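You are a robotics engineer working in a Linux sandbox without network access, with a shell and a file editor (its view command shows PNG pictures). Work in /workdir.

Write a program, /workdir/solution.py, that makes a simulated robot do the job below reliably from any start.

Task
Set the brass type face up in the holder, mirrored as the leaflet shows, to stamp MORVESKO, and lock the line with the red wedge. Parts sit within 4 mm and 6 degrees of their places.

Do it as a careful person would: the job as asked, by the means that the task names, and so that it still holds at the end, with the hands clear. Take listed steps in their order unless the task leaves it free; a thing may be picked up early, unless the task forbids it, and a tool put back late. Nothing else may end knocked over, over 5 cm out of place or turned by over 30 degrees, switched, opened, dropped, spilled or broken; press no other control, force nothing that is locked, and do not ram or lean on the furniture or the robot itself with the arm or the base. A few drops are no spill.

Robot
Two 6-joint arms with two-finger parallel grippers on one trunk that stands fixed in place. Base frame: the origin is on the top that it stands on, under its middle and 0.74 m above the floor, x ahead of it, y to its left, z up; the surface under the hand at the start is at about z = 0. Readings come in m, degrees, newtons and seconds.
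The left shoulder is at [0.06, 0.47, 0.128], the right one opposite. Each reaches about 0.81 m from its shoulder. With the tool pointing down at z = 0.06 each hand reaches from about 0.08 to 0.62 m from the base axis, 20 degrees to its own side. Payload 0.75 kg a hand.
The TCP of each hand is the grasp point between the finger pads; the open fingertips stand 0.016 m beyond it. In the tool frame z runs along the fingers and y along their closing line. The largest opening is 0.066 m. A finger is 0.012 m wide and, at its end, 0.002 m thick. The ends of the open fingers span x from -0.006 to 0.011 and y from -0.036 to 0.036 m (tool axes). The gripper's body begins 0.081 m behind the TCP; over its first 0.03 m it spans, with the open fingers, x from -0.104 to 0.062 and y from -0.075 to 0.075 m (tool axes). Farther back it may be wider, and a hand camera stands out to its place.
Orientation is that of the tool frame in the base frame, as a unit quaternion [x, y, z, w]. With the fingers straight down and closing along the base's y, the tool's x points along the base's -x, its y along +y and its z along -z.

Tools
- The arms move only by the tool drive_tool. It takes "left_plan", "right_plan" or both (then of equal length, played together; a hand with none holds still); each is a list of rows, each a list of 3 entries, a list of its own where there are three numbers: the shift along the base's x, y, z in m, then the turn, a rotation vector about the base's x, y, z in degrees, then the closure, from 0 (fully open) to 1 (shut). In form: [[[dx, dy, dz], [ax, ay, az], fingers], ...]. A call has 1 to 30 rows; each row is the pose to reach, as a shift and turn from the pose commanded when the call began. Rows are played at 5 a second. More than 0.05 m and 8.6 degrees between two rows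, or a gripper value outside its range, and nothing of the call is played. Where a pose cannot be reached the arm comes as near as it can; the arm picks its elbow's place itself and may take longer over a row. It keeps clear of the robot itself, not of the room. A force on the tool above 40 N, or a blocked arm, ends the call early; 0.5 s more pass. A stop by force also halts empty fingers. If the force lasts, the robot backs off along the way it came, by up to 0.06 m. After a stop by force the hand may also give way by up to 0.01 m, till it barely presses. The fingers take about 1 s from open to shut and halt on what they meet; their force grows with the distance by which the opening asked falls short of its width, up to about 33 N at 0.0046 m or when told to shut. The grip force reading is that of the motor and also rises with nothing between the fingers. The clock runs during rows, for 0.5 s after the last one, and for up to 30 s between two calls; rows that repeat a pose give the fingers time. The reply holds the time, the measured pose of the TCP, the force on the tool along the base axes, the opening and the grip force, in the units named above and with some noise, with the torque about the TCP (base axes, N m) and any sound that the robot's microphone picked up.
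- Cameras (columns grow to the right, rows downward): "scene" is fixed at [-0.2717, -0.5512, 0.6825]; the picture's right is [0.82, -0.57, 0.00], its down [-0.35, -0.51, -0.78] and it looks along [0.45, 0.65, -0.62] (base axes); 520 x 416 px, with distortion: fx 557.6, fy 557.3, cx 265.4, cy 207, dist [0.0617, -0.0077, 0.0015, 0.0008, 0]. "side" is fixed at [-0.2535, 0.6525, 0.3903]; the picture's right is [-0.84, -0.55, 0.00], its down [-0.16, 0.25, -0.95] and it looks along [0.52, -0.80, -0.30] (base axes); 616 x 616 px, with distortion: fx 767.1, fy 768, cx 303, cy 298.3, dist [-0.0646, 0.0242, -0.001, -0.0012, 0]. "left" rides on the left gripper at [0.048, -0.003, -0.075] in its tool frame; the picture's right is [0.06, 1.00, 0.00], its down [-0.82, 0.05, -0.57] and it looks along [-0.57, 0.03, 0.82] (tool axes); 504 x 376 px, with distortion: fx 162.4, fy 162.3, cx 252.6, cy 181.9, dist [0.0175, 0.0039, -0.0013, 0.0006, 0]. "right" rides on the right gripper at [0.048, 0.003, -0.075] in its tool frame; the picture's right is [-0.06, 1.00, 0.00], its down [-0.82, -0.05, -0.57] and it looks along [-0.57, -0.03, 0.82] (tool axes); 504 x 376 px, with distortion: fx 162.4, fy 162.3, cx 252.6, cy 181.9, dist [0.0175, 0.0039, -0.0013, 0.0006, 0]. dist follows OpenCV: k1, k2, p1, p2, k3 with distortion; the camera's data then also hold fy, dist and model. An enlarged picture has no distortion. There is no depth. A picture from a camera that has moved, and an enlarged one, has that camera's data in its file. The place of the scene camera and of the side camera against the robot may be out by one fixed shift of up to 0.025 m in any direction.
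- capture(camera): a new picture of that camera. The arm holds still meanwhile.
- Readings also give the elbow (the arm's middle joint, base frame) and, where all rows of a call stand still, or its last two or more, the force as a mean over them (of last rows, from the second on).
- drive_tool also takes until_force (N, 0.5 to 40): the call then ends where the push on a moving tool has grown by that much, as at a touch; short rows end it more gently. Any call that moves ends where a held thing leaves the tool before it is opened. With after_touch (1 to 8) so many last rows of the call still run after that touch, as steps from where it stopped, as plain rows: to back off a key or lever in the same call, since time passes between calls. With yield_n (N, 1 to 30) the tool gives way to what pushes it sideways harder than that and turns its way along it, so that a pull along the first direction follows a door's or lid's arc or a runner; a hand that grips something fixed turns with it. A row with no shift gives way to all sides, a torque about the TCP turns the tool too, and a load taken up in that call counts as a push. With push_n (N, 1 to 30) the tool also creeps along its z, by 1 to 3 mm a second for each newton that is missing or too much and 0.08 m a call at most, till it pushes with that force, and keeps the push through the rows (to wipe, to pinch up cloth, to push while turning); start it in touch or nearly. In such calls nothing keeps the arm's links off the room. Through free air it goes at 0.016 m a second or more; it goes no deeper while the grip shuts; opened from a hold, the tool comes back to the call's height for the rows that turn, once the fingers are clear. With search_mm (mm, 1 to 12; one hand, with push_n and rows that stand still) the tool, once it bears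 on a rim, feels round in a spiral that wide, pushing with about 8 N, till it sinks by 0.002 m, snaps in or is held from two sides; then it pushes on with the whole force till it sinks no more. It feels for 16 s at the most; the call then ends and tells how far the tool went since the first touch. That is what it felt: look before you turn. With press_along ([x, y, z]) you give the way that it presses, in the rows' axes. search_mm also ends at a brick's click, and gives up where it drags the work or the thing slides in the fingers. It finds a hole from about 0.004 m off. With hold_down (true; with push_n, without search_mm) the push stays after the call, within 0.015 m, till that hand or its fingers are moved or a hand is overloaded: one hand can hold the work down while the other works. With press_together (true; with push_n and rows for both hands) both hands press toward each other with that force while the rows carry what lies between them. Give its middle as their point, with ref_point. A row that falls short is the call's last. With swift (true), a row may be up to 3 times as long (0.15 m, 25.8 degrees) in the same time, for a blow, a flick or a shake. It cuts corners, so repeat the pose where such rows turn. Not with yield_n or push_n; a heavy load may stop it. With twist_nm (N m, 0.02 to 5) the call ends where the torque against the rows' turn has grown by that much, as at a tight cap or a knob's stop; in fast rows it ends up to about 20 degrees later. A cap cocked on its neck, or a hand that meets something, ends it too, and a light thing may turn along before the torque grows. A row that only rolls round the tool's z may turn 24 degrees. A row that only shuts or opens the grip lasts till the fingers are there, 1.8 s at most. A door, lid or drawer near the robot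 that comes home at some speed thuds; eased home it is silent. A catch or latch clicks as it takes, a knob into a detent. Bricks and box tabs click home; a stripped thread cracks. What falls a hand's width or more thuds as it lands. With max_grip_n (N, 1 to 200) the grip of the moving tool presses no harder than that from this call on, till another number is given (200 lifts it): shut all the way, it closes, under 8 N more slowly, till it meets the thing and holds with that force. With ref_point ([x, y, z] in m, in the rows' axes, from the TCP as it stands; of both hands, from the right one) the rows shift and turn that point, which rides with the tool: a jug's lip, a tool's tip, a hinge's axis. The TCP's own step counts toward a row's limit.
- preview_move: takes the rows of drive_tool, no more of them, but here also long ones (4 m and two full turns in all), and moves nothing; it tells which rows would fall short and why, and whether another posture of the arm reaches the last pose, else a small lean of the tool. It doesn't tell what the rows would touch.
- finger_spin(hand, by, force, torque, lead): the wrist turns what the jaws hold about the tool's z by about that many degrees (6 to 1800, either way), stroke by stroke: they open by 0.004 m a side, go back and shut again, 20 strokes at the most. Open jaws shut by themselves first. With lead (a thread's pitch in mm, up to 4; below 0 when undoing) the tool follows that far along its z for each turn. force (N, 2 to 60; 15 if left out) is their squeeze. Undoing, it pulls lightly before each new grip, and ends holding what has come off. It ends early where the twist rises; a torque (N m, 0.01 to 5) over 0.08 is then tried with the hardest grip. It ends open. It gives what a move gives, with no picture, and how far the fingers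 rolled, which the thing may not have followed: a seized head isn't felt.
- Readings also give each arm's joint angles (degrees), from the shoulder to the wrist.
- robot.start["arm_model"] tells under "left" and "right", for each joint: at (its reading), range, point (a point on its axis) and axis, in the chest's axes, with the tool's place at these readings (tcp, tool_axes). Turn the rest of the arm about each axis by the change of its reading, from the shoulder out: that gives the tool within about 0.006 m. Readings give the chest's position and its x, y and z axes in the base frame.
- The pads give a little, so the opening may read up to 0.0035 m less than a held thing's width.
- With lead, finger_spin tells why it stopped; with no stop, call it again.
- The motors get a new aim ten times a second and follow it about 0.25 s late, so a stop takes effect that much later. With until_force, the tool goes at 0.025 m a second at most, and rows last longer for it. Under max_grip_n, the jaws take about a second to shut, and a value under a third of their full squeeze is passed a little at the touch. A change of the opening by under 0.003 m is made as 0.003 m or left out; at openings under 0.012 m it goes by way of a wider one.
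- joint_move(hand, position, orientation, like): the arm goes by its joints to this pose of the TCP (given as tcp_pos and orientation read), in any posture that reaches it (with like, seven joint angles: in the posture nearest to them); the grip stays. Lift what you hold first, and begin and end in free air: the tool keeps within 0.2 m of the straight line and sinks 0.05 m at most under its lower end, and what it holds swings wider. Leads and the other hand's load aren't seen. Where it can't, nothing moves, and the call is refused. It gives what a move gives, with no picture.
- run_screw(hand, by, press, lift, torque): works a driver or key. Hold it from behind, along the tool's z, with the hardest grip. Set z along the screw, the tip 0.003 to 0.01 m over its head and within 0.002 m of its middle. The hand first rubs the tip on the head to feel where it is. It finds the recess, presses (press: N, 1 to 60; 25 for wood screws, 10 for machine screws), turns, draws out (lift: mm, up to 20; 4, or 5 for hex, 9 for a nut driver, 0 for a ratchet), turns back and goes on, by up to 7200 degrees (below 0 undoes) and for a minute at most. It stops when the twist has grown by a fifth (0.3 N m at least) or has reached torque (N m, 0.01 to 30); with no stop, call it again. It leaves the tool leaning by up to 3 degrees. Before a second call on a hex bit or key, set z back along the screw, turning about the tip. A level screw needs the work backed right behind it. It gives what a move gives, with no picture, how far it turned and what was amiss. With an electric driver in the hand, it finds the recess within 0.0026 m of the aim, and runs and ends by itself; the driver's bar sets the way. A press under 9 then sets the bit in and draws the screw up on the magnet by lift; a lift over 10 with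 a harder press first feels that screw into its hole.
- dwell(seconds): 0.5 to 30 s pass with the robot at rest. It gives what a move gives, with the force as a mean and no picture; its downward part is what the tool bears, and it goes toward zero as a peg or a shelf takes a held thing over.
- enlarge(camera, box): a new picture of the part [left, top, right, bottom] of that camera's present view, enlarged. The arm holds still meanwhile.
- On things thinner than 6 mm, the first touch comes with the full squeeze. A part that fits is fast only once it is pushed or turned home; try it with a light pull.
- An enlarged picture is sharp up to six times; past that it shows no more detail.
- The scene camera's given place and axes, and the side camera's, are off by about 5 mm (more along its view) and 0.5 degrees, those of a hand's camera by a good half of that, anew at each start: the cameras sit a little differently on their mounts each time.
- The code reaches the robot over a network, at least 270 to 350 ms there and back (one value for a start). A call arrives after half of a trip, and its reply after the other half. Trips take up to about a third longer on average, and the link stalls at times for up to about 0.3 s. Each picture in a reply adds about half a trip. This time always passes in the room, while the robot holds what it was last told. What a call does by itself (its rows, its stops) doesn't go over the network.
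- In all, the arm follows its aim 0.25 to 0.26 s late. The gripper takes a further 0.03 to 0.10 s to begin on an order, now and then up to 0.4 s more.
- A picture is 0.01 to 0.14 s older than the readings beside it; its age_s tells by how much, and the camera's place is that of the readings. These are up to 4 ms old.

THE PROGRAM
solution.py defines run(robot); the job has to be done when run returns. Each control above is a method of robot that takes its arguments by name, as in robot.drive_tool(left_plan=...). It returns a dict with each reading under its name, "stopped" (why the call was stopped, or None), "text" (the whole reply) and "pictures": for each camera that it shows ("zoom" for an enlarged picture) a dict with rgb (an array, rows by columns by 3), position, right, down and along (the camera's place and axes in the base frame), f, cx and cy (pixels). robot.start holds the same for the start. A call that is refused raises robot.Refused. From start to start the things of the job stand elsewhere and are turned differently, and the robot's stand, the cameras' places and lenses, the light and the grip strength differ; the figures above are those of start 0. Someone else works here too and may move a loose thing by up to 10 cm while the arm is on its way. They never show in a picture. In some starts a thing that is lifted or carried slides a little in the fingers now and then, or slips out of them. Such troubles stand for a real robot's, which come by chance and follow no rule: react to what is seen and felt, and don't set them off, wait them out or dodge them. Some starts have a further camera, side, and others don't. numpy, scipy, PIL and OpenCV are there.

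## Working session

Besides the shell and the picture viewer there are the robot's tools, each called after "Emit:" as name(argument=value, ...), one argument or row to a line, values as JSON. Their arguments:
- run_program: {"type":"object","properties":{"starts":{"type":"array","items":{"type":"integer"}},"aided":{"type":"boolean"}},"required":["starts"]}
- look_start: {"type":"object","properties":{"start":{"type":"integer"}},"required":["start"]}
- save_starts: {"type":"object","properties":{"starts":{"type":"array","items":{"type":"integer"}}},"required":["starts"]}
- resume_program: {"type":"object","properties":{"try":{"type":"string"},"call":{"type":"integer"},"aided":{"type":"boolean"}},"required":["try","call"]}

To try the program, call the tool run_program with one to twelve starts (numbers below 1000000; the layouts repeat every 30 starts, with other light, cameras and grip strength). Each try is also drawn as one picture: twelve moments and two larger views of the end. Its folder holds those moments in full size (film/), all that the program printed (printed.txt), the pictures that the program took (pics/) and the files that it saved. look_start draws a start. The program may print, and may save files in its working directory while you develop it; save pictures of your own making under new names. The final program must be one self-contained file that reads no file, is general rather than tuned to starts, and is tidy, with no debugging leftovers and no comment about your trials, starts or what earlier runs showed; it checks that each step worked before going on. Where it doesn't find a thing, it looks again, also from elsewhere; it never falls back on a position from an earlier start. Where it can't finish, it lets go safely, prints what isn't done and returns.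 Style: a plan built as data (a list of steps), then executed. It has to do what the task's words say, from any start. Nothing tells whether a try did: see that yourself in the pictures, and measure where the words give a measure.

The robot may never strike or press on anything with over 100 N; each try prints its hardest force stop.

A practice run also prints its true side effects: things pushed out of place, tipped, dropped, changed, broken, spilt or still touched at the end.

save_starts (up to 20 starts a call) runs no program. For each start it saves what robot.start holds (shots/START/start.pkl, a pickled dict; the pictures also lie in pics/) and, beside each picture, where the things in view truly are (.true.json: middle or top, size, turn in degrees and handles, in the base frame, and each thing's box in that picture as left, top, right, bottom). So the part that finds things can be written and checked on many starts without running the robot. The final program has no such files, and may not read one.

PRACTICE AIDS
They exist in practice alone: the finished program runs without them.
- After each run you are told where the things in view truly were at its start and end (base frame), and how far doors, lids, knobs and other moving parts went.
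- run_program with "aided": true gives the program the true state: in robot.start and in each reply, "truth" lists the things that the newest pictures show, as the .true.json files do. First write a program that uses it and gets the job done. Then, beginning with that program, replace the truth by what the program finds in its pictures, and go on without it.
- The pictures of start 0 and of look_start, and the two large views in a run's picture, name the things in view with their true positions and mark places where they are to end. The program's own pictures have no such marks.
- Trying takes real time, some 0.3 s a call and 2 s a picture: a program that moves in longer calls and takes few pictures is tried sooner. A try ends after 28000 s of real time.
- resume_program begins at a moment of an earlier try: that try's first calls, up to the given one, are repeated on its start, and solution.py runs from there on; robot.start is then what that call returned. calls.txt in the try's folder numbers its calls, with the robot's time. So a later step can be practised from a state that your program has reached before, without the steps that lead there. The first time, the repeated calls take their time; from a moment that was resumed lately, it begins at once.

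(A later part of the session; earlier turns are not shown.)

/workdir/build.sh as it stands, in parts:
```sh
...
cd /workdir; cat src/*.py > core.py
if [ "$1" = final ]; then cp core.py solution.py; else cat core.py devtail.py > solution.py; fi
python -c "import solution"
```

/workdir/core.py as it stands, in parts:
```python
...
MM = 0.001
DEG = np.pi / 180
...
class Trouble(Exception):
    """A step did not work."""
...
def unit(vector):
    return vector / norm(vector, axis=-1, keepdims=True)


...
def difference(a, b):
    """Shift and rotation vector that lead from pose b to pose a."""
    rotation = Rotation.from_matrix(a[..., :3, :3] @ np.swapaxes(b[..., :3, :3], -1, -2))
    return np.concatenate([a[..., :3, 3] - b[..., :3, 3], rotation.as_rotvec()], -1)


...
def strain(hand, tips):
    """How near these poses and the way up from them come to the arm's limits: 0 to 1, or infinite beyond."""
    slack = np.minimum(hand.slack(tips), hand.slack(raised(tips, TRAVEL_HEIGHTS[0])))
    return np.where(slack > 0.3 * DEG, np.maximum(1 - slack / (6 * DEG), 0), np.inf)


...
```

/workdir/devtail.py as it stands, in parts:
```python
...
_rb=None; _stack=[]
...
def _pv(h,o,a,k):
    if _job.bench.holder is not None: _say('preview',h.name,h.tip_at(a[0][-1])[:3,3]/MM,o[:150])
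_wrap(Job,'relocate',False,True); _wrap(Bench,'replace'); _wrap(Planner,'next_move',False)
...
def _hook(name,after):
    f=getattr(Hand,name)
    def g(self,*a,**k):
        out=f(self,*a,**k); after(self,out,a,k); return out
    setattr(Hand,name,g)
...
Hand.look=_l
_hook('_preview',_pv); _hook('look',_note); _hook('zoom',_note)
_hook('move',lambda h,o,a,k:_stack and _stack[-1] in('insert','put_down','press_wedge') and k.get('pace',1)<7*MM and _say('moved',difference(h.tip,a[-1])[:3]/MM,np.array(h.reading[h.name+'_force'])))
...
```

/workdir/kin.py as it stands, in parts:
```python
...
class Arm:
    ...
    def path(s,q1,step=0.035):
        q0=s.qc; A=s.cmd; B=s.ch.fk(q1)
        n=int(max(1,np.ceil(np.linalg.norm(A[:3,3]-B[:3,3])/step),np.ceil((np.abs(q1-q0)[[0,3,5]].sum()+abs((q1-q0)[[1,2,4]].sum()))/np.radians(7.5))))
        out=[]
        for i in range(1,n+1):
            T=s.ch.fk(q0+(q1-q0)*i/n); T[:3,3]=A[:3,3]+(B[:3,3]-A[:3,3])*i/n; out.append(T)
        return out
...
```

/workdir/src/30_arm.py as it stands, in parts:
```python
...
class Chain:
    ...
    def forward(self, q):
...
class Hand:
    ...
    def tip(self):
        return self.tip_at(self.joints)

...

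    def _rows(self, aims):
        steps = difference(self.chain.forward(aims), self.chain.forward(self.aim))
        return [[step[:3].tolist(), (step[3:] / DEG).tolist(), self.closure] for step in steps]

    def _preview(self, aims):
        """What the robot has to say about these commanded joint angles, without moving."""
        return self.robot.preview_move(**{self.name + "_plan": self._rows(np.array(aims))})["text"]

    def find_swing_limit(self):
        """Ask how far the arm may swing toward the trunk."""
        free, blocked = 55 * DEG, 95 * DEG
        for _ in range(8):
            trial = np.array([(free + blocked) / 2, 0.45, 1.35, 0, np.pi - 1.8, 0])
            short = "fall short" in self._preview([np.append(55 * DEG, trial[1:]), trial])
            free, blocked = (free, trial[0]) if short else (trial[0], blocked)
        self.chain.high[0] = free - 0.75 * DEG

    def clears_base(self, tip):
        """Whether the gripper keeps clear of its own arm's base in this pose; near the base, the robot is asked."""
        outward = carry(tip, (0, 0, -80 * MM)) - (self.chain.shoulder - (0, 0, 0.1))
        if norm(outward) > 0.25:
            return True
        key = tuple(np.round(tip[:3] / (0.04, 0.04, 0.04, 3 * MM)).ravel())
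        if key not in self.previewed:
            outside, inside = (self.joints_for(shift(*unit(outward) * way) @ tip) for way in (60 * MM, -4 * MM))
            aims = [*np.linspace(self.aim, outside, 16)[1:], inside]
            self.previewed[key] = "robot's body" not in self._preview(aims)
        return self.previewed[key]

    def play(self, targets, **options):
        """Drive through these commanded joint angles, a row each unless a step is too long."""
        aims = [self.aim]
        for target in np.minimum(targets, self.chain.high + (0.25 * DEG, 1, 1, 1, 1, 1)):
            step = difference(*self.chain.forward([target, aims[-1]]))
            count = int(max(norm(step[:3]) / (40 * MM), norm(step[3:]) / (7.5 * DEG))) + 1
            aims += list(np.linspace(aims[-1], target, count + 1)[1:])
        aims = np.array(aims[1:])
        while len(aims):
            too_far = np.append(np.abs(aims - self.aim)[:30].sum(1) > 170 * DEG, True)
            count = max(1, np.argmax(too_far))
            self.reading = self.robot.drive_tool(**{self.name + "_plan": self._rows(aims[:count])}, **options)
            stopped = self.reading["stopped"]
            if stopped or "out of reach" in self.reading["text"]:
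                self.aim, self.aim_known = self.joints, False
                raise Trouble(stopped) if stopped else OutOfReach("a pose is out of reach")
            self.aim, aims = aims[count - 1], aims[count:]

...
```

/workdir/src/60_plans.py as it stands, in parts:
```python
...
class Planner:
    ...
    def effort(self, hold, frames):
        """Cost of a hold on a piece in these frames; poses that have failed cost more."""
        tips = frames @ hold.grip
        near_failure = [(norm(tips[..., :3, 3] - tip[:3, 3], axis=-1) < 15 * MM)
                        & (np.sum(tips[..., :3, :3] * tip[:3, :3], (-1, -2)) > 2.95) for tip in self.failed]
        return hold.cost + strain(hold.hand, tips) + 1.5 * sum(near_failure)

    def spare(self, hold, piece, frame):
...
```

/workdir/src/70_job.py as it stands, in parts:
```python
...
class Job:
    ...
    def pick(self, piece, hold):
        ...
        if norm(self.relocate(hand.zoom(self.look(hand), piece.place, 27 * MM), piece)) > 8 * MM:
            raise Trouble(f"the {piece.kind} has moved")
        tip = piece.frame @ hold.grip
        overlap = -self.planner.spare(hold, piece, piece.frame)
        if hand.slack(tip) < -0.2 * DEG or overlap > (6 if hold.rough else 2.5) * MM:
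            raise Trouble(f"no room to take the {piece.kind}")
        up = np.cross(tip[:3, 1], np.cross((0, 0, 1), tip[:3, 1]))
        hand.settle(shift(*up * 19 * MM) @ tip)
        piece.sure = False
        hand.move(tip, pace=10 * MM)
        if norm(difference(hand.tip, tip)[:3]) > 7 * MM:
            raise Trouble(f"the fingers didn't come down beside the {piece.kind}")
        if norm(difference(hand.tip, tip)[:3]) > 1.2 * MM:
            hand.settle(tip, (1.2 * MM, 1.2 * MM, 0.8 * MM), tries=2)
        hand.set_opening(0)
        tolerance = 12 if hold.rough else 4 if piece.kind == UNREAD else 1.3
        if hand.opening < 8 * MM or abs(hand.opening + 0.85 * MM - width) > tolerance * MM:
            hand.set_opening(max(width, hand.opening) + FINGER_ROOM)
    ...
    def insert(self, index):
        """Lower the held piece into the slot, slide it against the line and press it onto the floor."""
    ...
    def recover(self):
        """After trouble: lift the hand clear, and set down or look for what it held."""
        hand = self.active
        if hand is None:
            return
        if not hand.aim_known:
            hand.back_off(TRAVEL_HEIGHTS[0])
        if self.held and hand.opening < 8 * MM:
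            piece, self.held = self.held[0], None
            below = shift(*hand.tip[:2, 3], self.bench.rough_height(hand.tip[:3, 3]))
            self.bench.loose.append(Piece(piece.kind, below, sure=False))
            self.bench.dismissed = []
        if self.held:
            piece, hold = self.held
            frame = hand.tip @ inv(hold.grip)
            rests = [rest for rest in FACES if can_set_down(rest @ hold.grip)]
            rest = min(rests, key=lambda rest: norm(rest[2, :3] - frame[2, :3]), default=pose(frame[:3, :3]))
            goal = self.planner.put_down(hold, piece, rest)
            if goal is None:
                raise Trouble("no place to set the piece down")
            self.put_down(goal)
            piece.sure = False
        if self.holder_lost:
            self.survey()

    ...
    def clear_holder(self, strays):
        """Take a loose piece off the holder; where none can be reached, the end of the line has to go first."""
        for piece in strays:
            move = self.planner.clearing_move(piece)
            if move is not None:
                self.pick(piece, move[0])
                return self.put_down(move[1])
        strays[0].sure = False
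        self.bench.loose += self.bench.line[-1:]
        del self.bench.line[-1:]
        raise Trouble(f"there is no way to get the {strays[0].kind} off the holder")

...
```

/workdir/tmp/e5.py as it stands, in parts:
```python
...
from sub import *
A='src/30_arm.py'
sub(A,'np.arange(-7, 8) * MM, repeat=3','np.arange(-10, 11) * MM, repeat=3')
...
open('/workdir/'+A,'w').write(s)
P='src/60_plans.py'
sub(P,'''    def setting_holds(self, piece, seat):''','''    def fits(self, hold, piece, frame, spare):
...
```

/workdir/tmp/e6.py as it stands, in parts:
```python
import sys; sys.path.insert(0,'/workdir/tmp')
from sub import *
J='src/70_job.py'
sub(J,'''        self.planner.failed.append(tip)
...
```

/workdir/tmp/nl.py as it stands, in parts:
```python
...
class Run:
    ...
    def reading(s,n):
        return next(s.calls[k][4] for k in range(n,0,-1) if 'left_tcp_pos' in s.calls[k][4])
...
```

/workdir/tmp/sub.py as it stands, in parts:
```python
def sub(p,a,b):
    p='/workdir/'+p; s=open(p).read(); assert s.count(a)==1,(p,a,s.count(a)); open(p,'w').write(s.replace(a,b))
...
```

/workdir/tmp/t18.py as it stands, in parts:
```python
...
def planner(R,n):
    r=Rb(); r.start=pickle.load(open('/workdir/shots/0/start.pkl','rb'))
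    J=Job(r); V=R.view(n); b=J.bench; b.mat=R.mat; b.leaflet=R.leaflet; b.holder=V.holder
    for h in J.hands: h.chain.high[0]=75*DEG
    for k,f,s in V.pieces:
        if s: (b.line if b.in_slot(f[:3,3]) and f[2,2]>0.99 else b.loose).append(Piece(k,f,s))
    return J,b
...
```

Emit:
run_program(
  starts=[49,56,57,58,59,60,61,62,63,64,65,66],
)

```text
start 49: the program ran to its end; ended at 1300 s after 727 calls; force stops 0; side effects: none; picture: runs/019_start49/film.png
truly, at the start (base frame, m): brass type middle [0.336, 0.215, 0.024], turned 15.0 degrees; brass type middle [0.218, 0.273, 0.024], turned -94.0 degrees; brass type middle [0.384, -0.153, 0.024], turned 90.0 degrees; brass type middle [0.16, -0.207, 0.024], turned 92.0 degrees; brass type middle [0.377, 0.124, 0.024], turned -24.0 degrees; brass type middle [0.215, -0.39, 0.009], turned 173.0 degrees; brass type middle [0.383, 0.012, 0.024], turned 107.0 degrees; brass type middle [0.28, 0.087, 0.024], turned -125.0 degrees; locking wedge middle [0.351, -0.254, 0.022], turned 25.0 degrees; spare type middle [0.288, 0.216, 0.024], turned -90.0 degrees; spare type middle [0.218, 0.164, 0.024], turned -90.0 degrees; spare type middle [0.218, -0.168, 0.024], turned -90.0 degrees; foil type holder middle [0.274, -0.028, 0.024], turned -90.0 degrees; foil type board middle [0.276, -0.028, 0.01], turned -90.0 degrees; foil type leaflet middle [0.545, -0.032, 0.133], turned -85.0 degrees
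truly, at the end (base frame, m): brass type middle [0.221, -0.093, 0.036], turned -90.0 degrees; brass type middle [0.218, 0.273, 0.024], turned -94.0 degrees; brass type middle [0.221, -0.059, 0.036], turned -90.0 degrees; brass type middle [0.221, -0.043, 0.036], turned -90.0 degrees; brass type middle [0.221, -0.028, 0.036], turned -90.0 degrees; brass type middle [0.215, -0.39, 0.009], turned 173.0 degrees; brass type middle [0.383, 0.012, 0.024], turned 107.0 degrees; brass type middle [0.221, -0.075, 0.036], turned -90.0 degrees; locking wedge middle [0.351, -0.254, 0.022], turned 25.0 degrees; spare type middle [0.288, 0.216, 0.024], turned -90.0 degrees; spare type middle [0.218, -0.168, 0.024], turned -90.0 degrees; spare type middle [0.218, 0.164, 0.024], turned -90.0 degrees; beeswax tin middle [0.606, 0.532, 0.025], turned -75.0 degrees; waxed thread cone middle [0.616, -0.608, 0.064], turned 40.0 degrees
Stopped because a pose is out of reach. Not done: set the S; set the K; set the O; put in the wedge; push the wedge home; check the spare types; inspect the line; take the hands clear
troubles 16 time 1300 origin [249.8 362.6] calls 727 real 1412 cpu 52

start 56: the program ran to its end; ended at 816 s after 555 calls; force stops 0; side effects: none; picture: runs/019_start56/film.png
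truly, at the start (base frame, m): brass type middle [0.394, 0.272, 0.024], turned 141.0 degrees; brass type middle [0.241, 0.137, 0.024], turned -136.0 degrees; brass type middle [0.432, 0.046, 0.024], turned -59.0 degrees; brass type middle [0.182, -0.185, 0.009], turned 80.0 degrees; brass type middle [0.38, 0.146, 0.024], turned -93.0 degrees; brass type middle [0.303, -0.207, 0.024], turned -24.0 degrees; brass type middle [0.386, 0.219, 0.024], turned -171.0 degrees; brass type middle [0.43, -0.19, 0.024], turned -25.0 degrees; locking wedge middle [0.247, -0.267, 0.022], turned 17.0 degrees; foil type holder middle [0.324, 0.022, 0.024], turned -90.0 degrees; spare type middle [0.268, -0.118, 0.024], turned -90.0 degrees; foil type board middle [0.326, 0.022, 0.01], turned -90.0 degrees; spare type middle [0.338, 0.266, 0.024], turned -90.0 degrees; spare type middle [0.268, 0.214, 0.024], turned -90.0 degrees; foil type leaflet middle [0.6, 0.11, 0.133], turned -92.0 degrees
truly, at the end (base frame, m): brass type middle [0.272, -0.044, 0.036], turned -90.0 degrees; brass type middle [0.272, 0.066, 0.036], turned -90.0 degrees; brass type middle [0.272, -0.01, 0.036], turned -90.0 degrees; brass type middle [0.271, 0.006, 0.036], turned -90.0 degrees; brass type middle [0.271, 0.021, 0.036], turned -90.0 degrees; brass type middle [0.271, 0.034, 0.036], turned -90.0 degrees; brass type middle [0.271, 0.049, 0.036], turned -90.0 degrees; brass type middle [0.271, -0.026, 0.036], turned -90.0 degrees; locking wedge middle [0.271, 0.084, 0.034], turned -90.0 degrees; spare type middle [0.338, 0.266, 0.024], turned -90.0 degrees; spare type middle [0.268, 0.214, 0.024], turned -90.0 degrees; spare type middle [0.268, -0.118, 0.024], turned -90.0 degrees; waxed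 thread cone middle [0.666, -0.558, 0.064], turned 40.0 degrees
troubles 0 time 816 origin [251.1 367.9] calls 555 real 958 cpu 27

start 57: the program ran to its end; ended at 788 s after 506 calls; force stops 0; side effects: none; picture: runs/019_start57/film.png
truly, at the start (base frame, m): brass type middle [0.332, 0.201, 0.024], turned -20.0 degrees; brass type middle [0.202, 0.296, 0.024], turned 65.0 degrees; brass type middle [0.366, -0.153, 0.024], turned 156.0 degrees; brass type middle [0.261, -0.27, 0.024], turned -14.0 degrees; brass type middle [0.373, -0.075, 0.024], turned -119.0 degrees; brass type middle [0.354, -0.329, 0.024], turned -169.0 degrees; brass type middle [0.287, 0.171, 0.024], turned 1.0 degrees; brass type middle [0.386, -0.023, 0.024], turned 113.0 degrees; locking wedge middle [0.178, -0.305, 0.022], turned -118.0 degrees; spare type middle [0.218, -0.168, 0.024], turned -90.0 degrees; spare type middle [0.218, 0.164, 0.024], turned -90.0 degrees; spare type middle [0.288, 0.216, 0.024], turned -90.0 degrees; foil type holder middle [0.274, -0.028, 0.024], turned -90.0 degrees; foil type board middle [0.276, -0.028, 0.01], turned -90.0 degrees; foil type leaflet middle [0.538, 0.038, 0.133], turned -83.0 degrees
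truly, at the end (base frame, m): brass type middle [0.222, -0.094, 0.036], turned -90.0 degrees; brass type middle [0.221, 0.016, 0.036], turned -90.0 degrees; brass type middle [0.221, -0.059, 0.036], turned -90.0 degrees; brass type middle [0.221, -0.044, 0.036], turned -90.0 degrees; brass type middle [0.222, -0.029, 0.036], turned -90.0 degrees; brass type middle [0.221, -0.016, 0.036], turned -90.0 degrees; brass type middle [0.221, -0.001, 0.036], turned -90.0 degrees; brass type middle [0.222, -0.076, 0.036], turned -90.0 degrees; locking wedge middle [0.221, 0.034, 0.034], turned -90.0 degrees; spare type middle [0.288, 0.216, 0.024], turned -90.0 degrees; spare type middle [0.218, -0.168, 0.024], turned -90.0 degrees; spare type middle [0.218, 0.164, 0.024], turned -90.0 degrees; waxed thread cone middle [0.616, -0.608, 0.064], turned 40.0 degrees
troubles 1 time 788 origin [245.9 360. ] calls 506 real 895 cpu 22

start 58: the program ran to its end; ended at 792 s after 503 calls; force stops 0; side effects: none; picture: runs/019_start58/film.png
truly, at the start (base frame, m): brass type middle [0.303, 0.176, 0.024], turned 162.0 degrees; brass type middle [0.193, 0.182, 0.012], turned -91.0 degrees; brass type middle [0.437, -0.169, 0.024], turned -118.0 degrees; brass type middle [0.309, -0.261, 0.024], turned 106.0 degrees; brass type middle [0.329, 0.128, 0.024], turned 149.0 degrees; brass type middle [0.268, -0.284, 0.024], turned 164.0 degrees; brass type middle [0.433, 0.114, 0.024], turned -180.0 degrees; brass type middle [0.421, -0.045, 0.024], turned 78.0 degrees; locking wedge middle [0.25, -0.139, 0.022], turned -4.0 degrees; spare type middle [0.268, 0.164, 0.024], turned -90.0 degrees; spare type middle [0.338, 0.216, 0.024], turned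 -90.0 degrees; foil type holder middle [0.324, -0.028, 0.024], turned -90.0 degrees; spare type middle [0.268, -0.168, 0.024], turned -90.0 degrees; foil type board middle [0.326, -0.028, 0.01], turned -90.0 degrees; foil type leaflet middle [0.614, -0.021, 0.133], turned -88.0 degrees
truly, at the end (base frame, m): brass type middle [0.271, -0.093, 0.036], turned -90.0 degrees; brass type middle [0.271, 0.016, 0.036], turned -90.0 degrees; brass type middle [0.271, -0.059, 0.036], turned -90.0 degrees; brass type middle [0.271, -0.043, 0.036], turned -90.0 degrees; brass type middle [0.271, -0.029, 0.036], turned -90.0 degrees; brass type middle [0.271, -0.015, 0.036], turned -90.0 degrees; brass type middle [0.271, 0.0, 0.036], turned -90.0 degrees; brass type middle [0.271, -0.075, 0.036], turned -90.0 degrees; locking wedge middle [0.271, 0.036, 0.034], turned -90.0 degrees; spare type middle [0.338, 0.216, 0.024], turned -90.0 degrees; spare type middle [0.268, -0.168, 0.024], turned -90.0 degrees; spare type middle [0.268, 0.164, 0.024], turned -90.0 degrees; beeswax tin middle [0.656, 0.532, 0.025], turned -75.0 degrees
troubles 0 time 792 origin [246.  362.7] calls 503 real 905 cpu 22

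start 59: the program ran to its end; ended at 1215 s after 769 calls; force stops 0; side effects: none; picture: runs/019_start59/film.png
truly, at the start (base frame, m): brass type middle [0.329, 0.24, 0.024], turned 54.0 degrees; brass type middle [0.301, 0.051, 0.024], turned -131.0 degrees; brass type middle [0.432, -0.229, 0.024], turned -103.0 degrees; brass type middle [0.178, -0.242, 0.009], turned 83.0 degrees; brass type middle [0.434, 0.114, 0.024], turned 114.0 degrees; brass type middle [0.397, -0.3, 0.024], turned -108.0 degrees; brass type middle [0.426, 0.074, 0.024], turned -173.0 degrees; brass type middle [0.423, -0.048, 0.024], turned 135.0 degrees; locking wedge middle [0.324, -0.41, 0.022], turned -99.0 degrees; spare type middle [0.268, -0.218, 0.024], turned -90.0 degrees; spare type middle [0.268, 0.114, 0.024], turned -90.0 degrees; spare type middle [0.338, 0.166, 0.024], turned -90.0 degrees; foil type holder middle [0.324, -0.078, 0.024], turned -90.0 degrees; foil type board middle [0.326, -0.078, 0.01], turned -90.0 degrees; foil type leaflet middle [0.605, -0.054, 0.133], turned -88.0 degrees
truly, at the end (base frame, m): brass type middle [0.272, -0.143, 0.036], turned -90.0 degrees; brass type middle [0.271, -0.034, 0.036], turned -90.0 degrees; brass type middle [0.271, -0.109, 0.036], turned -90.0 degrees; brass type middle [0.271, -0.093, 0.036], turned -90.0 degrees; brass type middle [0.271, -0.079, 0.036], turned -90.0 degrees; brass type middle [0.272, -0.065, 0.036], turned -90.0 degrees; brass type middle [0.272, -0.05, 0.036], turned -90.0 degrees; brass type middle [0.272, -0.125, 0.036], turned -90.0 degrees; locking wedge middle [0.272, -0.013, 0.034], turned 90.0 degrees; spare type middle [0.268, -0.218, 0.024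], turned -90.0 degrees; spare type middle [0.338, 0.166, 0.024], turned -90.0 degrees; spare type middle [0.268, 0.114, 0.024], turned -90.0 degrees; foil type holder middle [0.324, -0.078, 0.024], turned -90.0 degrees; beeswax tin middle [0.656, 0.482, 0.025], turned -75.0 degrees; foil type board middle [0.326, -0.078, 0.01], turned -90.0 degrees
troubles 2 time 1215 origin [243.2 368.4] calls 769 real 1407 cpu 41

start 60: the program ran to its end; ended at 929 s after 570 calls; force stops 0; side effects: none; picture: runs/019_start60/film.png
truly, at the start (base frame, m): brass type middle [0.13, 0.158, 0.024], turned -168.0 degrees; brass type middle [0.118, 0.222, 0.024], turned -148.0 degrees; brass type middle [0.251, -0.158, 0.024], turned 71.0 degrees; brass type middle [0.197, -0.167, 0.024], turned -105.0 degrees; brass type middle [0.284, -0.102, 0.024], turned 30.0 degrees; brass type middle [0.283, -0.25, 0.024], turned 174.0 degrees; brass type middle [0.312, 0.183, 0.024], turned -36.0 degrees; brass type middle [0.318, -0.107, 0.024], turned -153.0 degrees; locking wedge middle [0.231, -0.296, 0.022], turned -128.0 degrees; foil type leaflet middle [0.494, 0.076, 0.133], turned -89.0 degrees; spare type middle [0.168, -0.118, 0.024], turned -90.0 degrees; foil type board middle [0.226, 0.022, 0.01], turned -90.0 degrees; foil type holder middle [0.224, 0.022, 0.024], turned -90.0 degrees; spare type middle [0.238, 0.266, 0.024], turned -90.0 degrees; spare type middle [0.168, 0.214, 0.024], turned -90.0 degrees
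truly, at the end (base frame, m): brass type middle [0.171, -0.044, 0.036], turned -90.0 degrees; brass type middle [0.171, 0.065, 0.036], turned -90.0 degrees; brass type middle [0.171, -0.01, 0.036], turned -90.0 degrees; brass type middle [0.171, 0.006, 0.036], turned -90.0 degrees; brass type middle [0.171, 0.021, 0.036], turned -90.0 degrees; brass type middle [0.171, 0.034, 0.036], turned -90.0 degrees; brass type middle [0.171, 0.049, 0.036], turned -90.0 degrees; brass type middle [0.171, -0.026, 0.036], turned -90.0 degrees; locking wedge middle [0.171, 0.084, 0.034], turned -90.0 degrees; spare type middle [0.238, 0.266, 0.024], turned -90.0 degrees; spare type middle [0.168, 0.214, 0.024], turned -90.0 degrees; waxed thread cone middle [0.566, -0.558, 0.064], turned 40.0 degrees; spare type middle [0.168, -0.118, 0.024], turned -90.0 degrees; foil type leaflet middle [0.494, 0.076, 0.133], turned -89.0 degrees
troubles 1 time 928 origin [250.3 364.3] calls 570 real 1008 cpu 25

start 61: the program ran to its end; ended at 891 s after 558 calls; force stops 0; side effects: none; picture: runs/019_start61/film.png
truly, at the start (base frame, m): brass type middle [0.082, 0.105, 0.009], turned 103.0 degrees; brass type middle [0.242, 0.275, 0.024], turned -74.0 degrees; brass type middle [0.266, -0.235, 0.024], turned -26.0 degrees; brass type middle [0.131, -0.324, 0.024], turned -106.0 degrees; brass type middle [0.303, 0.099, 0.024], turned 133.0 degrees; brass type middle [0.234, -0.34, 0.024], turned -19.0 degrees; brass type middle [0.324, 0.037, 0.024], turned 35.0 degrees; brass type middle [0.271, -0.145, 0.024], turned -73.0 degrees; locking wedge middle [0.144, -0.216, 0.022], turned -39.0 degrees; foil type holder middle [0.224, -0.028, 0.024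], turned -90.0 degrees; foil type board middle [0.226, -0.028, 0.01], turned -90.0 degrees; foil type leaflet middle [0.473, -0.055, 0.133], turned -88.0 degrees; spare type middle [0.168, 0.164, 0.024], turned -90.0 degrees; spare type middle [0.238, 0.216, 0.024], turned -90.0 degrees; spare type middle [0.168, -0.168, 0.024], turned -90.0 degrees
truly, at the end (base frame, m): brass type middle [0.171, -0.094, 0.036], turned -90.0 degrees; brass type middle [0.171, 0.016, 0.036], turned -90.0 degrees; brass type middle [0.171, -0.059, 0.036], turned -90.0 degrees; brass type middle [0.171, -0.044, 0.036], turned -90.0 degrees; brass type middle [0.171, -0.029, 0.036], turned -90.0 degrees; brass type middle [0.171, -0.015, 0.036], turned -90.0 degrees; brass type middle [0.172, -0.001, 0.036], turned -90.0 degrees; brass type middle [0.171, -0.075, 0.036], turned -90.0 degrees; locking wedge middle [0.171, 0.035, 0.034], turned 90.0 degrees; spare type middle [0.238, 0.216, 0.024], turned -90.0 degrees; beeswax tin middle [0.556, 0.532, 0.025], turned -75.0 degrees; spare type middle [0.168, 0.164, 0.024], turned -90.0 degrees; spare type middle [0.168, -0.168, 0.024], turned -90.0 degrees; waxed thread cone middle [0.566, -0.608, 0.064], turned 40.0 degrees
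troubles 0 time 891 origin [242.2 366.9] calls 558 real 999 cpu 28

start 62: the program ran to its end; ended at 952 s after 618 calls; force stops 0; side effects: none; picture: runs/019_start62/film.png
truly, at the start (base frame, m): brass type middle [0.234, 0.275, 0.024], turned -46.0 degrees; brass type middle [0.368, 0.218, 0.024], turned 65.0 degrees; brass type middle [0.386, 0.078, 0.024], turned -98.0 degrees; brass type middle [0.13, -0.167, 0.009], turned -80.0 degrees; brass type middle [0.368, 0.143, 0.024], turned -139.0 degrees; brass type middle [0.285, -0.316, 0.024], turned -111.0 degrees; brass type middle [0.381, -0.047, 0.024], turned -112.0 degrees; brass type middle [0.37, -0.17, 0.024], turned -141.0 degrees; locking wedge middle [0.312, -0.358, 0.022], turned -97.0 degrees; spare type middle [0.288, 0.216, 0.024], turned -90.0 degrees; spare type middle [0.218, 0.164, 0.024], turned -90.0 degrees; foil type holder middle [0.274, -0.028, 0.024], turned -90.0 degrees; spare type middle [0.218, -0.168, 0.024], turned -90.0 degrees; foil type board middle [0.276, -0.028, 0.01], turned -90.0 degrees; foil type leaflet middle [0.554, 0.055, 0.133], turned -88.0 degrees
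truly, at the end (base frame, m): brass type middle [0.221, -0.094, 0.036], turned -90.0 degrees; brass type middle [0.221, 0.016, 0.036], turned -90.0 degrees; brass type middle [0.221, -0.059, 0.036], turned -90.0 degrees; brass type middle [0.221, -0.044, 0.036], turned -90.0 degrees; brass type middle [0.221, -0.029, 0.036], turned -90.0 degrees; brass type middle [0.221, -0.015, 0.036], turned -90.0 degrees; brass type middle [0.221, -0.001, 0.036], turned -90.0 degrees; brass type middle [0.221, -0.075, 0.036], turned -90.0 degrees; locking wedge middle [0.221, 0.036, 0.034], turned -90.0 degrees; spare type middle [0.288, 0.216, 0.024], turned -90.0 degrees; spare type middle [0.218, 0.164, 0.024], turned -90.0 degrees; spare type middle [0.218, -0.168, 0.024], turned -90.0 degrees; beeswax tin middle [0.606, 0.532, 0.025], turned -75.0 degrees; waxed thread cone middle [0.616, -0.608, 0.064], turned 40.0 degrees
troubles 1 time 952 origin [240.4 366. ] calls 618 real 1034 cpu 28

start 63: the program ran to its end; ended at 809 s after 525 calls; force stops 0; side effects: none; picture: runs/019_start63/film.png
truly, at the start (base frame, m): brass type middle [0.279, 0.142, 0.024], turned 146.0 degrees; brass type middle [0.218, 0.242, 0.024], turned -45.0 degrees; brass type middle [0.427, -0.017, 0.024], turned -39.0 degrees; brass type middle [0.329, -0.229, 0.024], turned -112.0 degrees; brass type middle [0.333, 0.18, 0.024], turned -105.0 degrees; brass type middle [0.208, -0.083, 0.024], turned -111.0 degrees; brass type middle [0.375, 0.197, 0.024], turned 88.0 degrees; brass type middle [0.373, -0.184, 0.024], turned -13.0 degrees; locking wedge middle [0.236, -0.295, 0.022], turned 61.0 degrees; spare type middle [0.268, -0.118, 0.024], turned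 -90.0 degrees; foil type holder middle [0.324, 0.022, 0.024], turned -90.0 degrees; spare type middle [0.268, 0.214, 0.024], turned -90.0 degrees; spare type middle [0.338, 0.266, 0.024], turned -90.0 degrees; foil type board middle [0.326, 0.022, 0.01], turned -90.0 degrees; foil type leaflet middle [0.587, 0.095, 0.133], turned -90.0 degrees
truly, at the end (base frame, m): brass type middle [0.271, -0.044, 0.036], turned -90.0 degrees; brass type middle [0.272, 0.066, 0.036], turned -90.0 degrees; brass type middle [0.271, -0.01, 0.036], turned -90.0 degrees; brass type middle [0.271, 0.006, 0.036], turned -90.0 degrees; brass type middle [0.271, 0.021, 0.036], turned -90.0 degrees; brass type middle [0.272, 0.034, 0.036], turned -90.0 degrees; brass type middle [0.272, 0.049, 0.036], turned -90.0 degrees; brass type middle [0.271, -0.026, 0.036], turned -90.0 degrees; locking wedge middle [0.271, 0.084, 0.034], turned -90.0 degrees; spare type middle [0.338, 0.266, 0.024], turned -90.0 degrees; spare type middle [0.268, 0.214, 0.024], turned -90.0 degrees; spare type middle [0.268, -0.118, 0.024], turned -90.0 degrees; waxed thread cone middle [0.666, -0.558, 0.064], turned 40.0 degrees
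troubles 0 time 809 origin [246.7 362.9] calls 525 real 907 cpu 23

start 64: the program ran to its end; ended at 702 s after 453 calls; force stops 0; side effects: none; picture: runs/019_start64/film.png
truly, at the start (base frame, m): brass type middle [0.211, 0.257, 0.024], turned -175.0 degrees; brass type middle [0.356, 0.232, 0.024], turned 177.0 degrees; brass type middle [0.366, 0.113, 0.024], turned 130.0 degrees; brass type middle [0.246, -0.227, 0.024], turned -109.0 degrees; brass type middle [0.377, -0.054, 0.024], turned 131.0 degrees; brass type middle [0.353, -0.331, 0.024], turned 158.0 degrees; brass type middle [0.383, 0.021, 0.024], turned -79.0 degrees; brass type middle [0.279, -0.149, 0.024], turned -112.0 degrees; locking wedge middle [0.248, -0.287, 0.022], turned -151.0 degrees; spare type middle [0.288, 0.216, 0.024], turned -90.0 degrees; spare type middle [0.218, 0.164, 0.024], turned -90.0 degrees; spare type middle [0.218, -0.168, 0.024], turned -90.0 degrees; foil type holder middle [0.274, -0.028, 0.024], turned -90.0 degrees; foil type board middle [0.276, -0.028, 0.01], turned -90.0 degrees; foil type leaflet middle [0.538, -0.13, 0.133], turned -88.0 degrees
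truly, at the end (base frame, m): brass type middle [0.222, -0.094, 0.036], turned -90.0 degrees; brass type middle [0.221, 0.016, 0.036], turned -90.0 degrees; brass type middle [0.222, -0.059, 0.036], turned -90.0 degrees; brass type middle [0.221, -0.044, 0.036], turned -90.0 degrees; brass type middle [0.221, -0.029, 0.036], turned -90.0 degrees; brass type middle [0.222, -0.015, 0.036], turned -90.0 degrees; brass type middle [0.221, -0.001, 0.036], turned -90.0 degrees; brass type middle [0.221, -0.075, 0.036], turned -90.0 degrees; locking wedge middle [0.221, 0.035, 0.034], turned 90.0 degrees; spare type middle [0.288, 0.216, 0.024], turned -90.0 degrees; spare type middle [0.218, 0.164, 0.024], turned -90.0 degrees; spare type middle [0.218, -0.168, 0.024], turned -90.0 degrees; beeswax tin middle [0.606, 0.532, 0.025], turned -75.0 degrees; foil type leaflet middle [0.538, -0.13, 0.133], turned -88.0 degrees
troubles 0 time 702 origin [299.8 320.2] calls 453 real 810 cpu 21

start 65: the program ran to its end; ended at 828 s after 549 calls; force stops 0; side effects: none; picture: runs/019_start65/film.png
truly, at the start (base frame, m): brass type middle [0.384, 0.202, 0.024], turned -122.0 degrees; brass type middle [0.248, 0.224, 0.024], turned -123.0 degrees; brass type middle [0.427, -0.141, 0.024], turned 3.0 degrees; brass type middle [0.232, -0.362, 0.024], turned 101.0 degrees; brass type middle [0.422, 0.016, 0.024], turned -116.0 degrees; brass type middle [0.391, -0.352, 0.024], turned 143.0 degrees; brass type middle [0.412, 0.073, 0.024], turned -17.0 degrees; brass type middle [0.382, -0.257, 0.024], turned -37.0 degrees; locking wedge middle [0.4, -0.314, 0.022], turned -158.0 degrees; spare type middle [0.268, 0.114, 0.024], turned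 -90.0 degrees; spare type middle [0.338, 0.166, 0.024], turned -90.0 degrees; spare type middle [0.268, -0.218, 0.024], turned -90.0 degrees; foil type holder middle [0.324, -0.078, 0.024], turned -90.0 degrees; foil type board middle [0.326, -0.078, 0.01], turned -90.0 degrees; foil type leaflet middle [0.579, -0.023, 0.133], turned -92.0 degrees
truly, at the end (base frame, m): brass type middle [0.271, -0.144, 0.036], turned -90.0 degrees; brass type middle [0.271, -0.034, 0.036], turned -90.0 degrees; brass type middle [0.27, -0.109, 0.036], turned -90.0 degrees; brass type middle [0.271, -0.094, 0.036], turned -90.0 degrees; brass type middle [0.271, -0.079, 0.036], turned -90.0 degrees; brass type middle [0.271, -0.065, 0.036], turned -90.0 degrees; brass type middle [0.271, -0.051, 0.036], turned -90.0 degrees; brass type middle [0.271, -0.126, 0.036], turned -90.0 degrees; locking wedge middle [0.271, -0.014, 0.034], turned 90.0 degrees; spare type middle [0.268, -0.218, 0.024], turned -90.0 degrees; spare type middle [0.338, 0.166, 0.024], turned -90.0 degrees; spare type middle [0.268, 0.114, 0.024], turned -90.0 degrees; beeswax tin middle [0.656, 0.482, 0.025], turned -75.0 degrees; foil type holder middle [0.323, -0.079, 0.024], turned -90.0 degrees; foil type board middle [0.326, -0.078, 0.01], turned -90.0 degrees
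troubles 2 time 827 origin [283.6 362.5] calls 549 real 924 cpu 24

start 66: the program ran to its end; ended at 681 s after 447 calls; force stops 0; side effects: none; picture: runs/019_start66/film.png
truly, at the start (base frame, m): brass type middle [0.239, 0.292, 0.024], turned 7.0 degrees; brass type middle [0.199, 0.267, 0.024], turned -19.0 degrees; brass type middle [0.352, -0.178, 0.024], turned 142.0 degrees; brass type middle [0.263, -0.354, 0.024], turned -91.0 degrees; brass type middle [0.387, -0.005, 0.024], turned -87.0 degrees; brass type middle [0.185, -0.206, 0.024], turned 39.0 degrees; brass type middle [0.361, 0.108, 0.024], turned -165.0 degrees; brass type middle [0.386, -0.086, 0.024], turned 50.0 degrees; locking wedge middle [0.232, -0.203, 0.022], turned 127.0 degrees; spare type middle [0.288, 0.216, 0.024], turned -90.0 degrees; spare type middle [0.218, 0.164, 0.024], turned -90.0 degrees; foil type leaflet middle [0.52, -0.109, 0.133], turned -92.0 degrees; spare type middle [0.218, -0.168, 0.024], turned -90.0 degrees; foil type holder middle [0.274, -0.028, 0.024], turned -90.0 degrees; foil type board middle [0.276, -0.028, 0.01], turned -90.0 degrees
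truly, at the end (base frame, m): brass type middle [0.221, -0.093, 0.036], turned -90.0 degrees; brass type middle [0.222, 0.016, 0.036], turned -90.0 degrees; brass type middle [0.221, -0.059, 0.036], turned -90.0 degrees; brass type middle [0.221, -0.044, 0.036], turned -90.0 degrees; brass type middle [0.221, -0.029, 0.036], turned -90.0 degrees; brass type middle [0.221, -0.015, 0.036], turned -90.0 degrees; brass type middle [0.222, 0.0, 0.036], turned -90.0 degrees; brass type middle [0.221, -0.075, 0.036], turned -90.0 degrees; locking wedge middle [0.221, 0.035, 0.034], turned 90.0 degrees; spare type middle [0.288, 0.216, 0.024], turned -90.0 degrees; spare type middle [0.218, 0.164, 0.024], turned -90.0 degrees; spare type middle [0.218, -0.168, 0.024], turned -90.0 degrees; beeswax tin middle [0.606, 0.532, 0.025], turned -75.0 degrees; waxed thread cone middle [0.616, -0.608, 0.064], turned 40.0 degrees; foil type leaflet middle [0.52, -0.109, 0.133], turned -92.0 degrees
troubles 0 time 681 origin [245.4 366.9] calls 447 real 804 cpu 21
```

```bash
cd /workdir; sed -n '/Done: set the E/,$p' runs/019_start49/trace.txt | cut -c1-240 | head -24; grep -c preview runs/019_*/trace.txt; grep -h preview runs/019_*/trace.txt | grep -v "every row" | cut -c1-240 | head -20; for s in 57 59 60 62 65; do echo $s; grep "TROUBLE" runs/019_start$s/trace.txt | cut -c1-200; done; cd tmp; python -c "
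from nl import *
R=Run('019_start49'); k=0
for n,c in R.calls.items():
    if c[2]=='drive_tool' and 'body' in c[4]['text']:
        print(n,c[3],c[4]['text']); print(R.reading(n-1)['right_tcp_pos'],R.reading(n-1)['right_gripper_width']); break
"
```

```text
 316   491  Done: set the E
 341   532      preview right [ 215.3 -388.5    8.2] right hand would fall short: row 15, 16 (row 15: joint 6 at its end (1 is at the shoulder); short by 0.006 m and 84.0 degrees; no clear posture reache
 341   532    pick unread[ 219.  -387.5    9.6] y172 z[-1.2 -9.9 -0.1] right g[0.  0.3 0. ]
 345   545        !! drive_tool None ["right hand out of reach, approached as far as the arm can: row 3 (row 3: the arm would meet the robot's body; short by 0.007 m and 0.0 degrees)"]
 345   545        TROUBLE a pose is out of reach
 345   545  recover 
 367   581      preview right [ 215.3 -388.5    8.2] right hand would fall short: row 16 (row 16: the arm would meet the robot's body; short by 0.016 m and 0.0 degrees; no clear posture reaches the last 
 368   581      preview right [ 215.4 -388.5   12.1] right hand would fall short: row 16 (row 16: the arm would meet the robot's body; short by 0.016 m and 0.0 degrees; no clear posture reaches the last 
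 369   581      preview right [ 215.5 -388.5   16. ] right hand would fall short: row 16 (row 16: the arm would meet the robot's body; short by 0.016 m and 0.0 degrees; no clear posture reaches the last 
 369   581    pick unread[ 219.  -387.5    9.6] y172 z[-1.2 -9.9 -0.1] right g[0.  0.3 0. ]
 374   596        !! drive_tool None ["right hand out of reach, approached as far as the arm can: row 3 (row 3: the arm would meet the robot's body; short by 0.008 m and 0.0 degrees)"]
 374   596        TROUBLE a pose is out of reach
 374   596  recover 
 388   624      look left False [0. 0. 0.]
 394   631    pick unread[ 219.  -387.5    9.6] y172 z[-1.2 -9.9 -0.1] right g[0.  0.3 0. ]
 399   645        !! drive_tool None ["right hand out of reach, approached as far as the arm can: row 3 (row 3: the arm would meet the robot's body; short by 0.01 m and 0.0 degrees)"]
 399   645        TROUBLE a pose is out of reach
 399   645  recover 
 419   680    pick unread[ 219.  -387.5    9.6] y172 z[-1.2 -9.9 -0.1] right g[0.  0.3 0. ]
 424   695        !! drive_tool None ["right hand out of reach, approached as far as the arm can: row 3 (row 3: the arm would meet the robot's body; short by 0.007 m and 0.0 degrees)"]
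 424   695        TROUBLE a pose is out of reach
 424   695  recover 
 444   730    pick unread[ 219.  -387.5    9.6] y172 z[-1.2 -9.9 -0.1] right g[0.  0.3 0. ]
 449   744        !! drive_tool None ["right hand out of reach, approached as far as the arm can: row 3 (row 3: the arm would meet the robot's body; short by 0.011 m and 0.0 degrees)"]
runs/019_start49/trace.txt:6
runs/019_start56/trace.txt:1
runs/019_start57/trace.txt:3
runs/019_start58/trace.txt:0
runs/019_start59/trace.txt:1
runs/019_start60/trace.txt:2
runs/019_start61/trace.txt:3
runs/019_start62/trace.txt:1
runs/019_start63/trace.txt:1
runs/019_start64/trace.txt:0
runs/019_start65/trace.txt:1
runs/019_start66/trace.txt:1
 341   532      preview right [ 215.3 -388.5    8.2] right hand would fall short: row 15, 16 (row 15: joint 6 at its end (1 is at the shoulder); short by 0.006 m and 84.0 degrees; no clear posture reache
 367   581      preview right [ 215.3 -388.5    8.2] right hand would fall short: row 16 (row 16: the arm would meet the robot's body; short by 0.016 m and 0.0 degrees; no clear posture reaches the last 
 368   581      preview right [ 215.4 -388.5   12.1] right hand would fall short: row 16 (row 16: the arm would meet the robot's body; short by 0.016 m and 0.0 degrees; no clear posture reaches the last 
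 369   581      preview right [ 215.5 -388.5   16. ] right hand would fall short: row 16 (row 16: the arm would meet the robot's body; short by 0.016 m and 0.0 degrees; no clear posture reaches the last 
 401   616      preview left [198.7 297.2  24.7] left hand would fall short: row 14, 15, 16 (row 14: joint 6 at its end (1 is at the shoulder); short by 0.006 m and 133.0 degrees; another posture of 
 110   164      preview right [ 127.9 -270.    72.1] right hand would fall short: row 15, 16 (row 15: joint 6 at its end (1 is at the shoulder); short by 0.001 m and 142.0 degrees; another posture of the
57
 140   212        TROUBLE the M is not where it was
59
 278   447        TROUBLE stopped in row 10 (right hand): the held thing left the tool; the commanded pose is now the measured one
 429   678        TROUBLE stopped in row 17 (left hand): the held thing left the tool; the commanded pose is now the measured one
60
 130   198        TROUBLE the M is not where it was
62
 383   599        TROUBLE the E is not where it was
65
 166   251        TROUBLE the M is not where it was
 393   601      TROUBLE stopped in row 5 (left hand): the held thing left the tool; the commanded pose is now the measured one
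345 {'right_plan': [[[0.00339540494211632, -0.0011629551034770813, -0.014348470137109437], [-0.24639039983894548, -0.6521180543590367, -0.6893018014879294], 0.0], [[0.004881361421480046, -0.0021208516140768796, -0.02770482371481167], [-0.2881459456506625, -0.8771197321843731, -1.0277932204781746], 0.0], [[0.006070356808021149, -0.003652572079506533, -0.04106983509740028], [-0.53148372421606, -0.9897834586027542, -1.3775546412315012], 0.0], [[0.006070356808021149, -0.003652572079506533, -0.04106983509740028], [-0.53148372421606, -0.9897834586027542, -1.3775546412315012], 0.0]]} t: 544.9
left_tcp_pos: [0.2687, 0.4507, 0.2213]
left_orientation: [0.257, 0.966, 0.013, -0.003]
left_force: [0.7, -0.4, -0.3]
left_ft_torque: [0.02, -0.03, -0.02]
left_gripper_width: 0.0659
left_gripper_force: 0.1
left_joint angles: [6.8, -28.3, 0.0, 118.2, -1.6, 90.3, -23.0]
left_elbow: [-0.0291, 0.4812, 0.42]
right_tcp_pos: [0.2246, -0.3969, 0.0724]
right_orientation: [0.743, 0.591, 0.225, -0.217]
right_force: [1.4, 0.3, 11.2]
right_ft_torque: [-0.12, 0.63, 0.11]
right_gripper_width: 0.0659
right_gripper_force: 0.1
right_joint angles: [-16.8, -25.5, 0.0, 155.2, 40.8, 63.9, 63.1]
right_elbow: [-0.012, -0.4482, 0.4248]
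right hand out of reach, approached as far as the arm can: row 3 (row 3: the arm would meet the robot's body; short by 0.007 m and 0.0 degrees)
right joints allow a turn about the tool's z of: [100.0, 0.0]
chest position: [0.0, 0.0001, 0.1282]
chest axes: [[1.0, 0.0, 0.0], [0.0, 1.0, 0.0], [0.0, 0.0, 1.0]]
[0.2163, -0.3941, 0.1011] 0.0659
```

```bash
cd /workdir; cat > tmp/e7.py <<'E'
import sys; sys.path.insert(0,'/workdir/tmp')
from sub import *
A='src/30_arm.py'
sub(A,'''    def _rows(self, aims):
        steps = difference(self.chain.forward(aims), self.chain.forward(self.aim))
''','''    def _rows(self, aims):
        """Rows for these commanded joint angles; their turns run on past half a circle."""
        steps = difference(self.chain.forward(aims), self.chain.forward(self.aim))
        for before, rotvec in zip(steps[:, 3:], steps[1:, 3:]):
            if norm(rotvec - before) > np.pi:
                rotvec -= 2 * np.pi * unit(rotvec)
''')
sub(A,'''    def _preview(self, aims):
        """What the robot has to say about these commanded joint angles, without moving."""
        return self.robot.preview_move(**{self.name + "_plan": self._rows(np.array(aims))})["text"]
''','''    def _may_follow(self, aims):
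        """Whether the robot, asked without moving, would reach all of these commanded joint angles."""
        return "fall short" not in self.robot.preview_move(**{self.name + "_plan": self._rows(np.array(aims))})["text"]
''')
sub(A,'''            short = "fall short" in self._preview([np.append(55 * DEG, trial[1:]), trial])
            free, blocked = (free, trial[0]) if short else (trial[0], blocked)
''','''            reached = self._may_follow([np.append(55 * DEG, trial[1:]), trial])
            free, blocked = (trial[0], blocked) if reached else (free, trial[0])
''')
sub(A,'''            aims = [*np.linspace(self.aim, outside, 16)[1:], inside]
            self.previewed[key] = "robot's body" not in self._preview(aims)
''','''            self.previewed[key] = self._may_follow([*np.linspace(self.aim, outside, 25)[1:], inside])
''')
sub(A,'''        aims = [self.aim]
        for target''','''        aims, self.previewed = [self.aim], {}
        for target''')
P='src/60_plans.py'
sub(P,'''        """Cost of a hold on a piece in these frames; poses that have failed cost more."""
        tips = frames @ hold.grip
        near_failure = [(norm(tips[..., :3, 3] - tip[:3, 3], axis=-1) < 15 * MM)
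                        & (np.sum(tips[..., :3, :3] * tip[:3, :3], (-1, -2)) > 2.95) for tip in self.failed]
        return hold.cost + strain(hold.hand, tips) + 1.5 * sum(near_failure)
''','''        """Cost of a hold on a piece in these frames; a pose costs more after one failure and is out after two."""
        tips = frames @ hold.grip
        failures = sum((norm(tips[..., :3, 3] - tip[:3, 3], axis=-1) < 15 * MM)
                       & (np.sum(tips[..., :3, :3] * tip[:3, :3], (-1, -2)) > 2.95) for tip in self.failed)
        return hold.cost + strain(hold.hand, tips) + np.where(failures < 2, 1.5 * failures, np.inf)
''')
J='src/70_job.py'
sub(J,'''            piece.sure = False
            raise Trouble(f"there is no way to take hold of the {piece.kind}")''','''            piece.sure, self.planner.failed = False, []
            raise Trouble(f"there is no way to take hold of the {piece.kind}")''')
sub(J,'''        strays[0].sure = False
        self.bench.loose +=''','''        strays[0].sure, self.planner.failed = False, []
        self.bench.loose +=''')
sub(J,'''            if goal is None:
                raise Trouble("no place to set the piece down")''','''            if goal is None:
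                self.planner.failed = []
                raise Trouble("there is no place to set the piece down")''')
sub('devtail.py',"o[:150])","o,'' if o else _rb.last['text'][:150])")
sub('devtail.py',"_hook('_preview',_pv)","_hook('_may_follow',_pv)")
E
python tmp/e7.py; ./build.sh; awk 'length>120{print FILENAME":"FNR": "length}' src/*.py
```

```text
(no output)
```

Emit:
run_program(
  starts=[49,54],
)

```text
start 49: the program ran to its end; ended at 939 s after 616 calls; force stops 0; side effects: none; picture: runs/020_start49/film.png
truly, at the start (base frame, m): brass type middle [0.336, 0.215, 0.024], turned 15.0 degrees; brass type middle [0.218, 0.273, 0.024], turned -94.0 degrees; brass type middle [0.384, -0.153, 0.024], turned 90.0 degrees; brass type middle [0.16, -0.207, 0.024], turned 92.0 degrees; brass type middle [0.377, 0.124, 0.024], turned -24.0 degrees; brass type middle [0.215, -0.39, 0.009], turned 173.0 degrees; brass type middle [0.383, 0.012, 0.024], turned 107.0 degrees; brass type middle [0.28, 0.087, 0.024], turned -125.0 degrees; locking wedge middle [0.351, -0.254, 0.022], turned 25.0 degrees; spare type middle [0.288, 0.216, 0.024], turned -90.0 degrees; spare type middle [0.218, 0.164, 0.024], turned -90.0 degrees; spare type middle [0.218, -0.168, 0.024], turned -90.0 degrees; foil type holder middle [0.274, -0.028, 0.024], turned -90.0 degrees; foil type board middle [0.276, -0.028, 0.01], turned -90.0 degrees; foil type leaflet middle [0.545, -0.032, 0.133], turned -85.0 degrees
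truly, at the end (base frame, m): brass type middle [0.221, -0.093, 0.036], turned -90.0 degrees; brass type middle [0.222, 0.016, 0.036], turned -90.0 degrees; brass type middle [0.222, -0.059, 0.036], turned -90.0 degrees; brass type middle [0.221, -0.044, 0.036], turned -90.0 degrees; brass type middle [0.221, -0.029, 0.036], turned -90.0 degrees; brass type middle [0.221, -0.015, 0.036], turned -90.0 degrees; brass type middle [0.221, 0.0, 0.036], turned -90.0 degrees; brass type middle [0.222, -0.075, 0.036], turned -90.0 degrees; locking wedge middle [0.221, 0.036, 0.034], turned -90.0 degrees; spare type middle [0.288, 0.216, 0.024], turned -90.0 degrees; spare type middle [0.218, 0.164, 0.024], turned -90.0 degrees; spare type middle [0.218, -0.168, 0.024], turned -90.0 degrees; beeswax tin middle [0.606, 0.532, 0.025], turned -75.0 degrees; waxed thread cone middle [0.616, -0.608, 0.064], turned 40.0 degrees
troubles 0 time 938 origin [250.1 362.6] calls 616 real 993 cpu 31

start 54: the program ran to its end; ended at 1238 s after 735 calls; force stops 0; side effects: none; picture: runs/020_start54/film.png
truly, at the start (base frame, m): brass type middle [0.174, 0.244, 0.024], turned 144.0 degrees; brass type middle [0.353, 0.247, 0.024], turned -72.0 degrees; brass type middle [0.348, -0.137, 0.024], turned 159.0 degrees; brass type middle [0.305, -0.288, 0.024], turned -121.0 degrees; brass type middle [0.275, 0.166, 0.024], turned 12.0 degrees; brass type middle [0.127, -0.073, 0.007], turned 0.0 degrees; brass type middle [0.372, 0.02, 0.024], turned 109.0 degrees; brass type middle [0.287, -0.18, 0.024], turned 116.0 degrees; locking wedge middle [0.133, -0.152, 0.009], turned -121.0 degrees; spare type middle [0.218, -0.118, 0.024], turned -90.0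 degrees; spare type middle [0.218, 0.214, 0.024], turned -90.0 degrees; spare type middle [0.288, 0.266, 0.024], turned -90.0 degrees; foil type holder middle [0.274, 0.022, 0.024], turned -90.0 degrees; foil type board middle [0.276, 0.022, 0.01], turned -90.0 degrees; foil type leaflet middle [0.541, -0.001, 0.133], turned -88.0 degrees
truly, at the end (base frame, m): brass type middle [0.222, -0.044, 0.036], turned -90.0 degrees; brass type middle [0.222, 0.066, 0.036], turned -90.0 degrees; brass type middle [0.221, -0.009, 0.036], turned -90.0 degrees; brass type middle [0.222, 0.006, 0.036], turned -90.0 degrees; brass type middle [0.221, 0.021, 0.036], turned -90.0 degrees; brass type middle [0.221, 0.034, 0.036], turned -90.0 degrees; brass type middle [0.222, 0.049, 0.036], turned -90.0 degrees; brass type middle [0.221, -0.026, 0.036], turned -90.0 degrees; locking wedge middle [0.222, 0.084, 0.034], turned 90.0 degrees; spare type middle [0.288, 0.266, 0.024], turned -90.0 degrees; spare type middle [0.218, 0.214, 0.024], turned -90.0 degrees; spare type middle [0.218, -0.118, 0.024], turned -90.0 degrees; waxed thread cone middle [0.616, -0.558, 0.064], turned 40.0 degrees; beeswax tin middle [0.606, 0.582, 0.025], turned -75.0 degrees
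troubles 1 time 1238 origin [246.9 364.3] calls 735 real 1238 cpu 38
```

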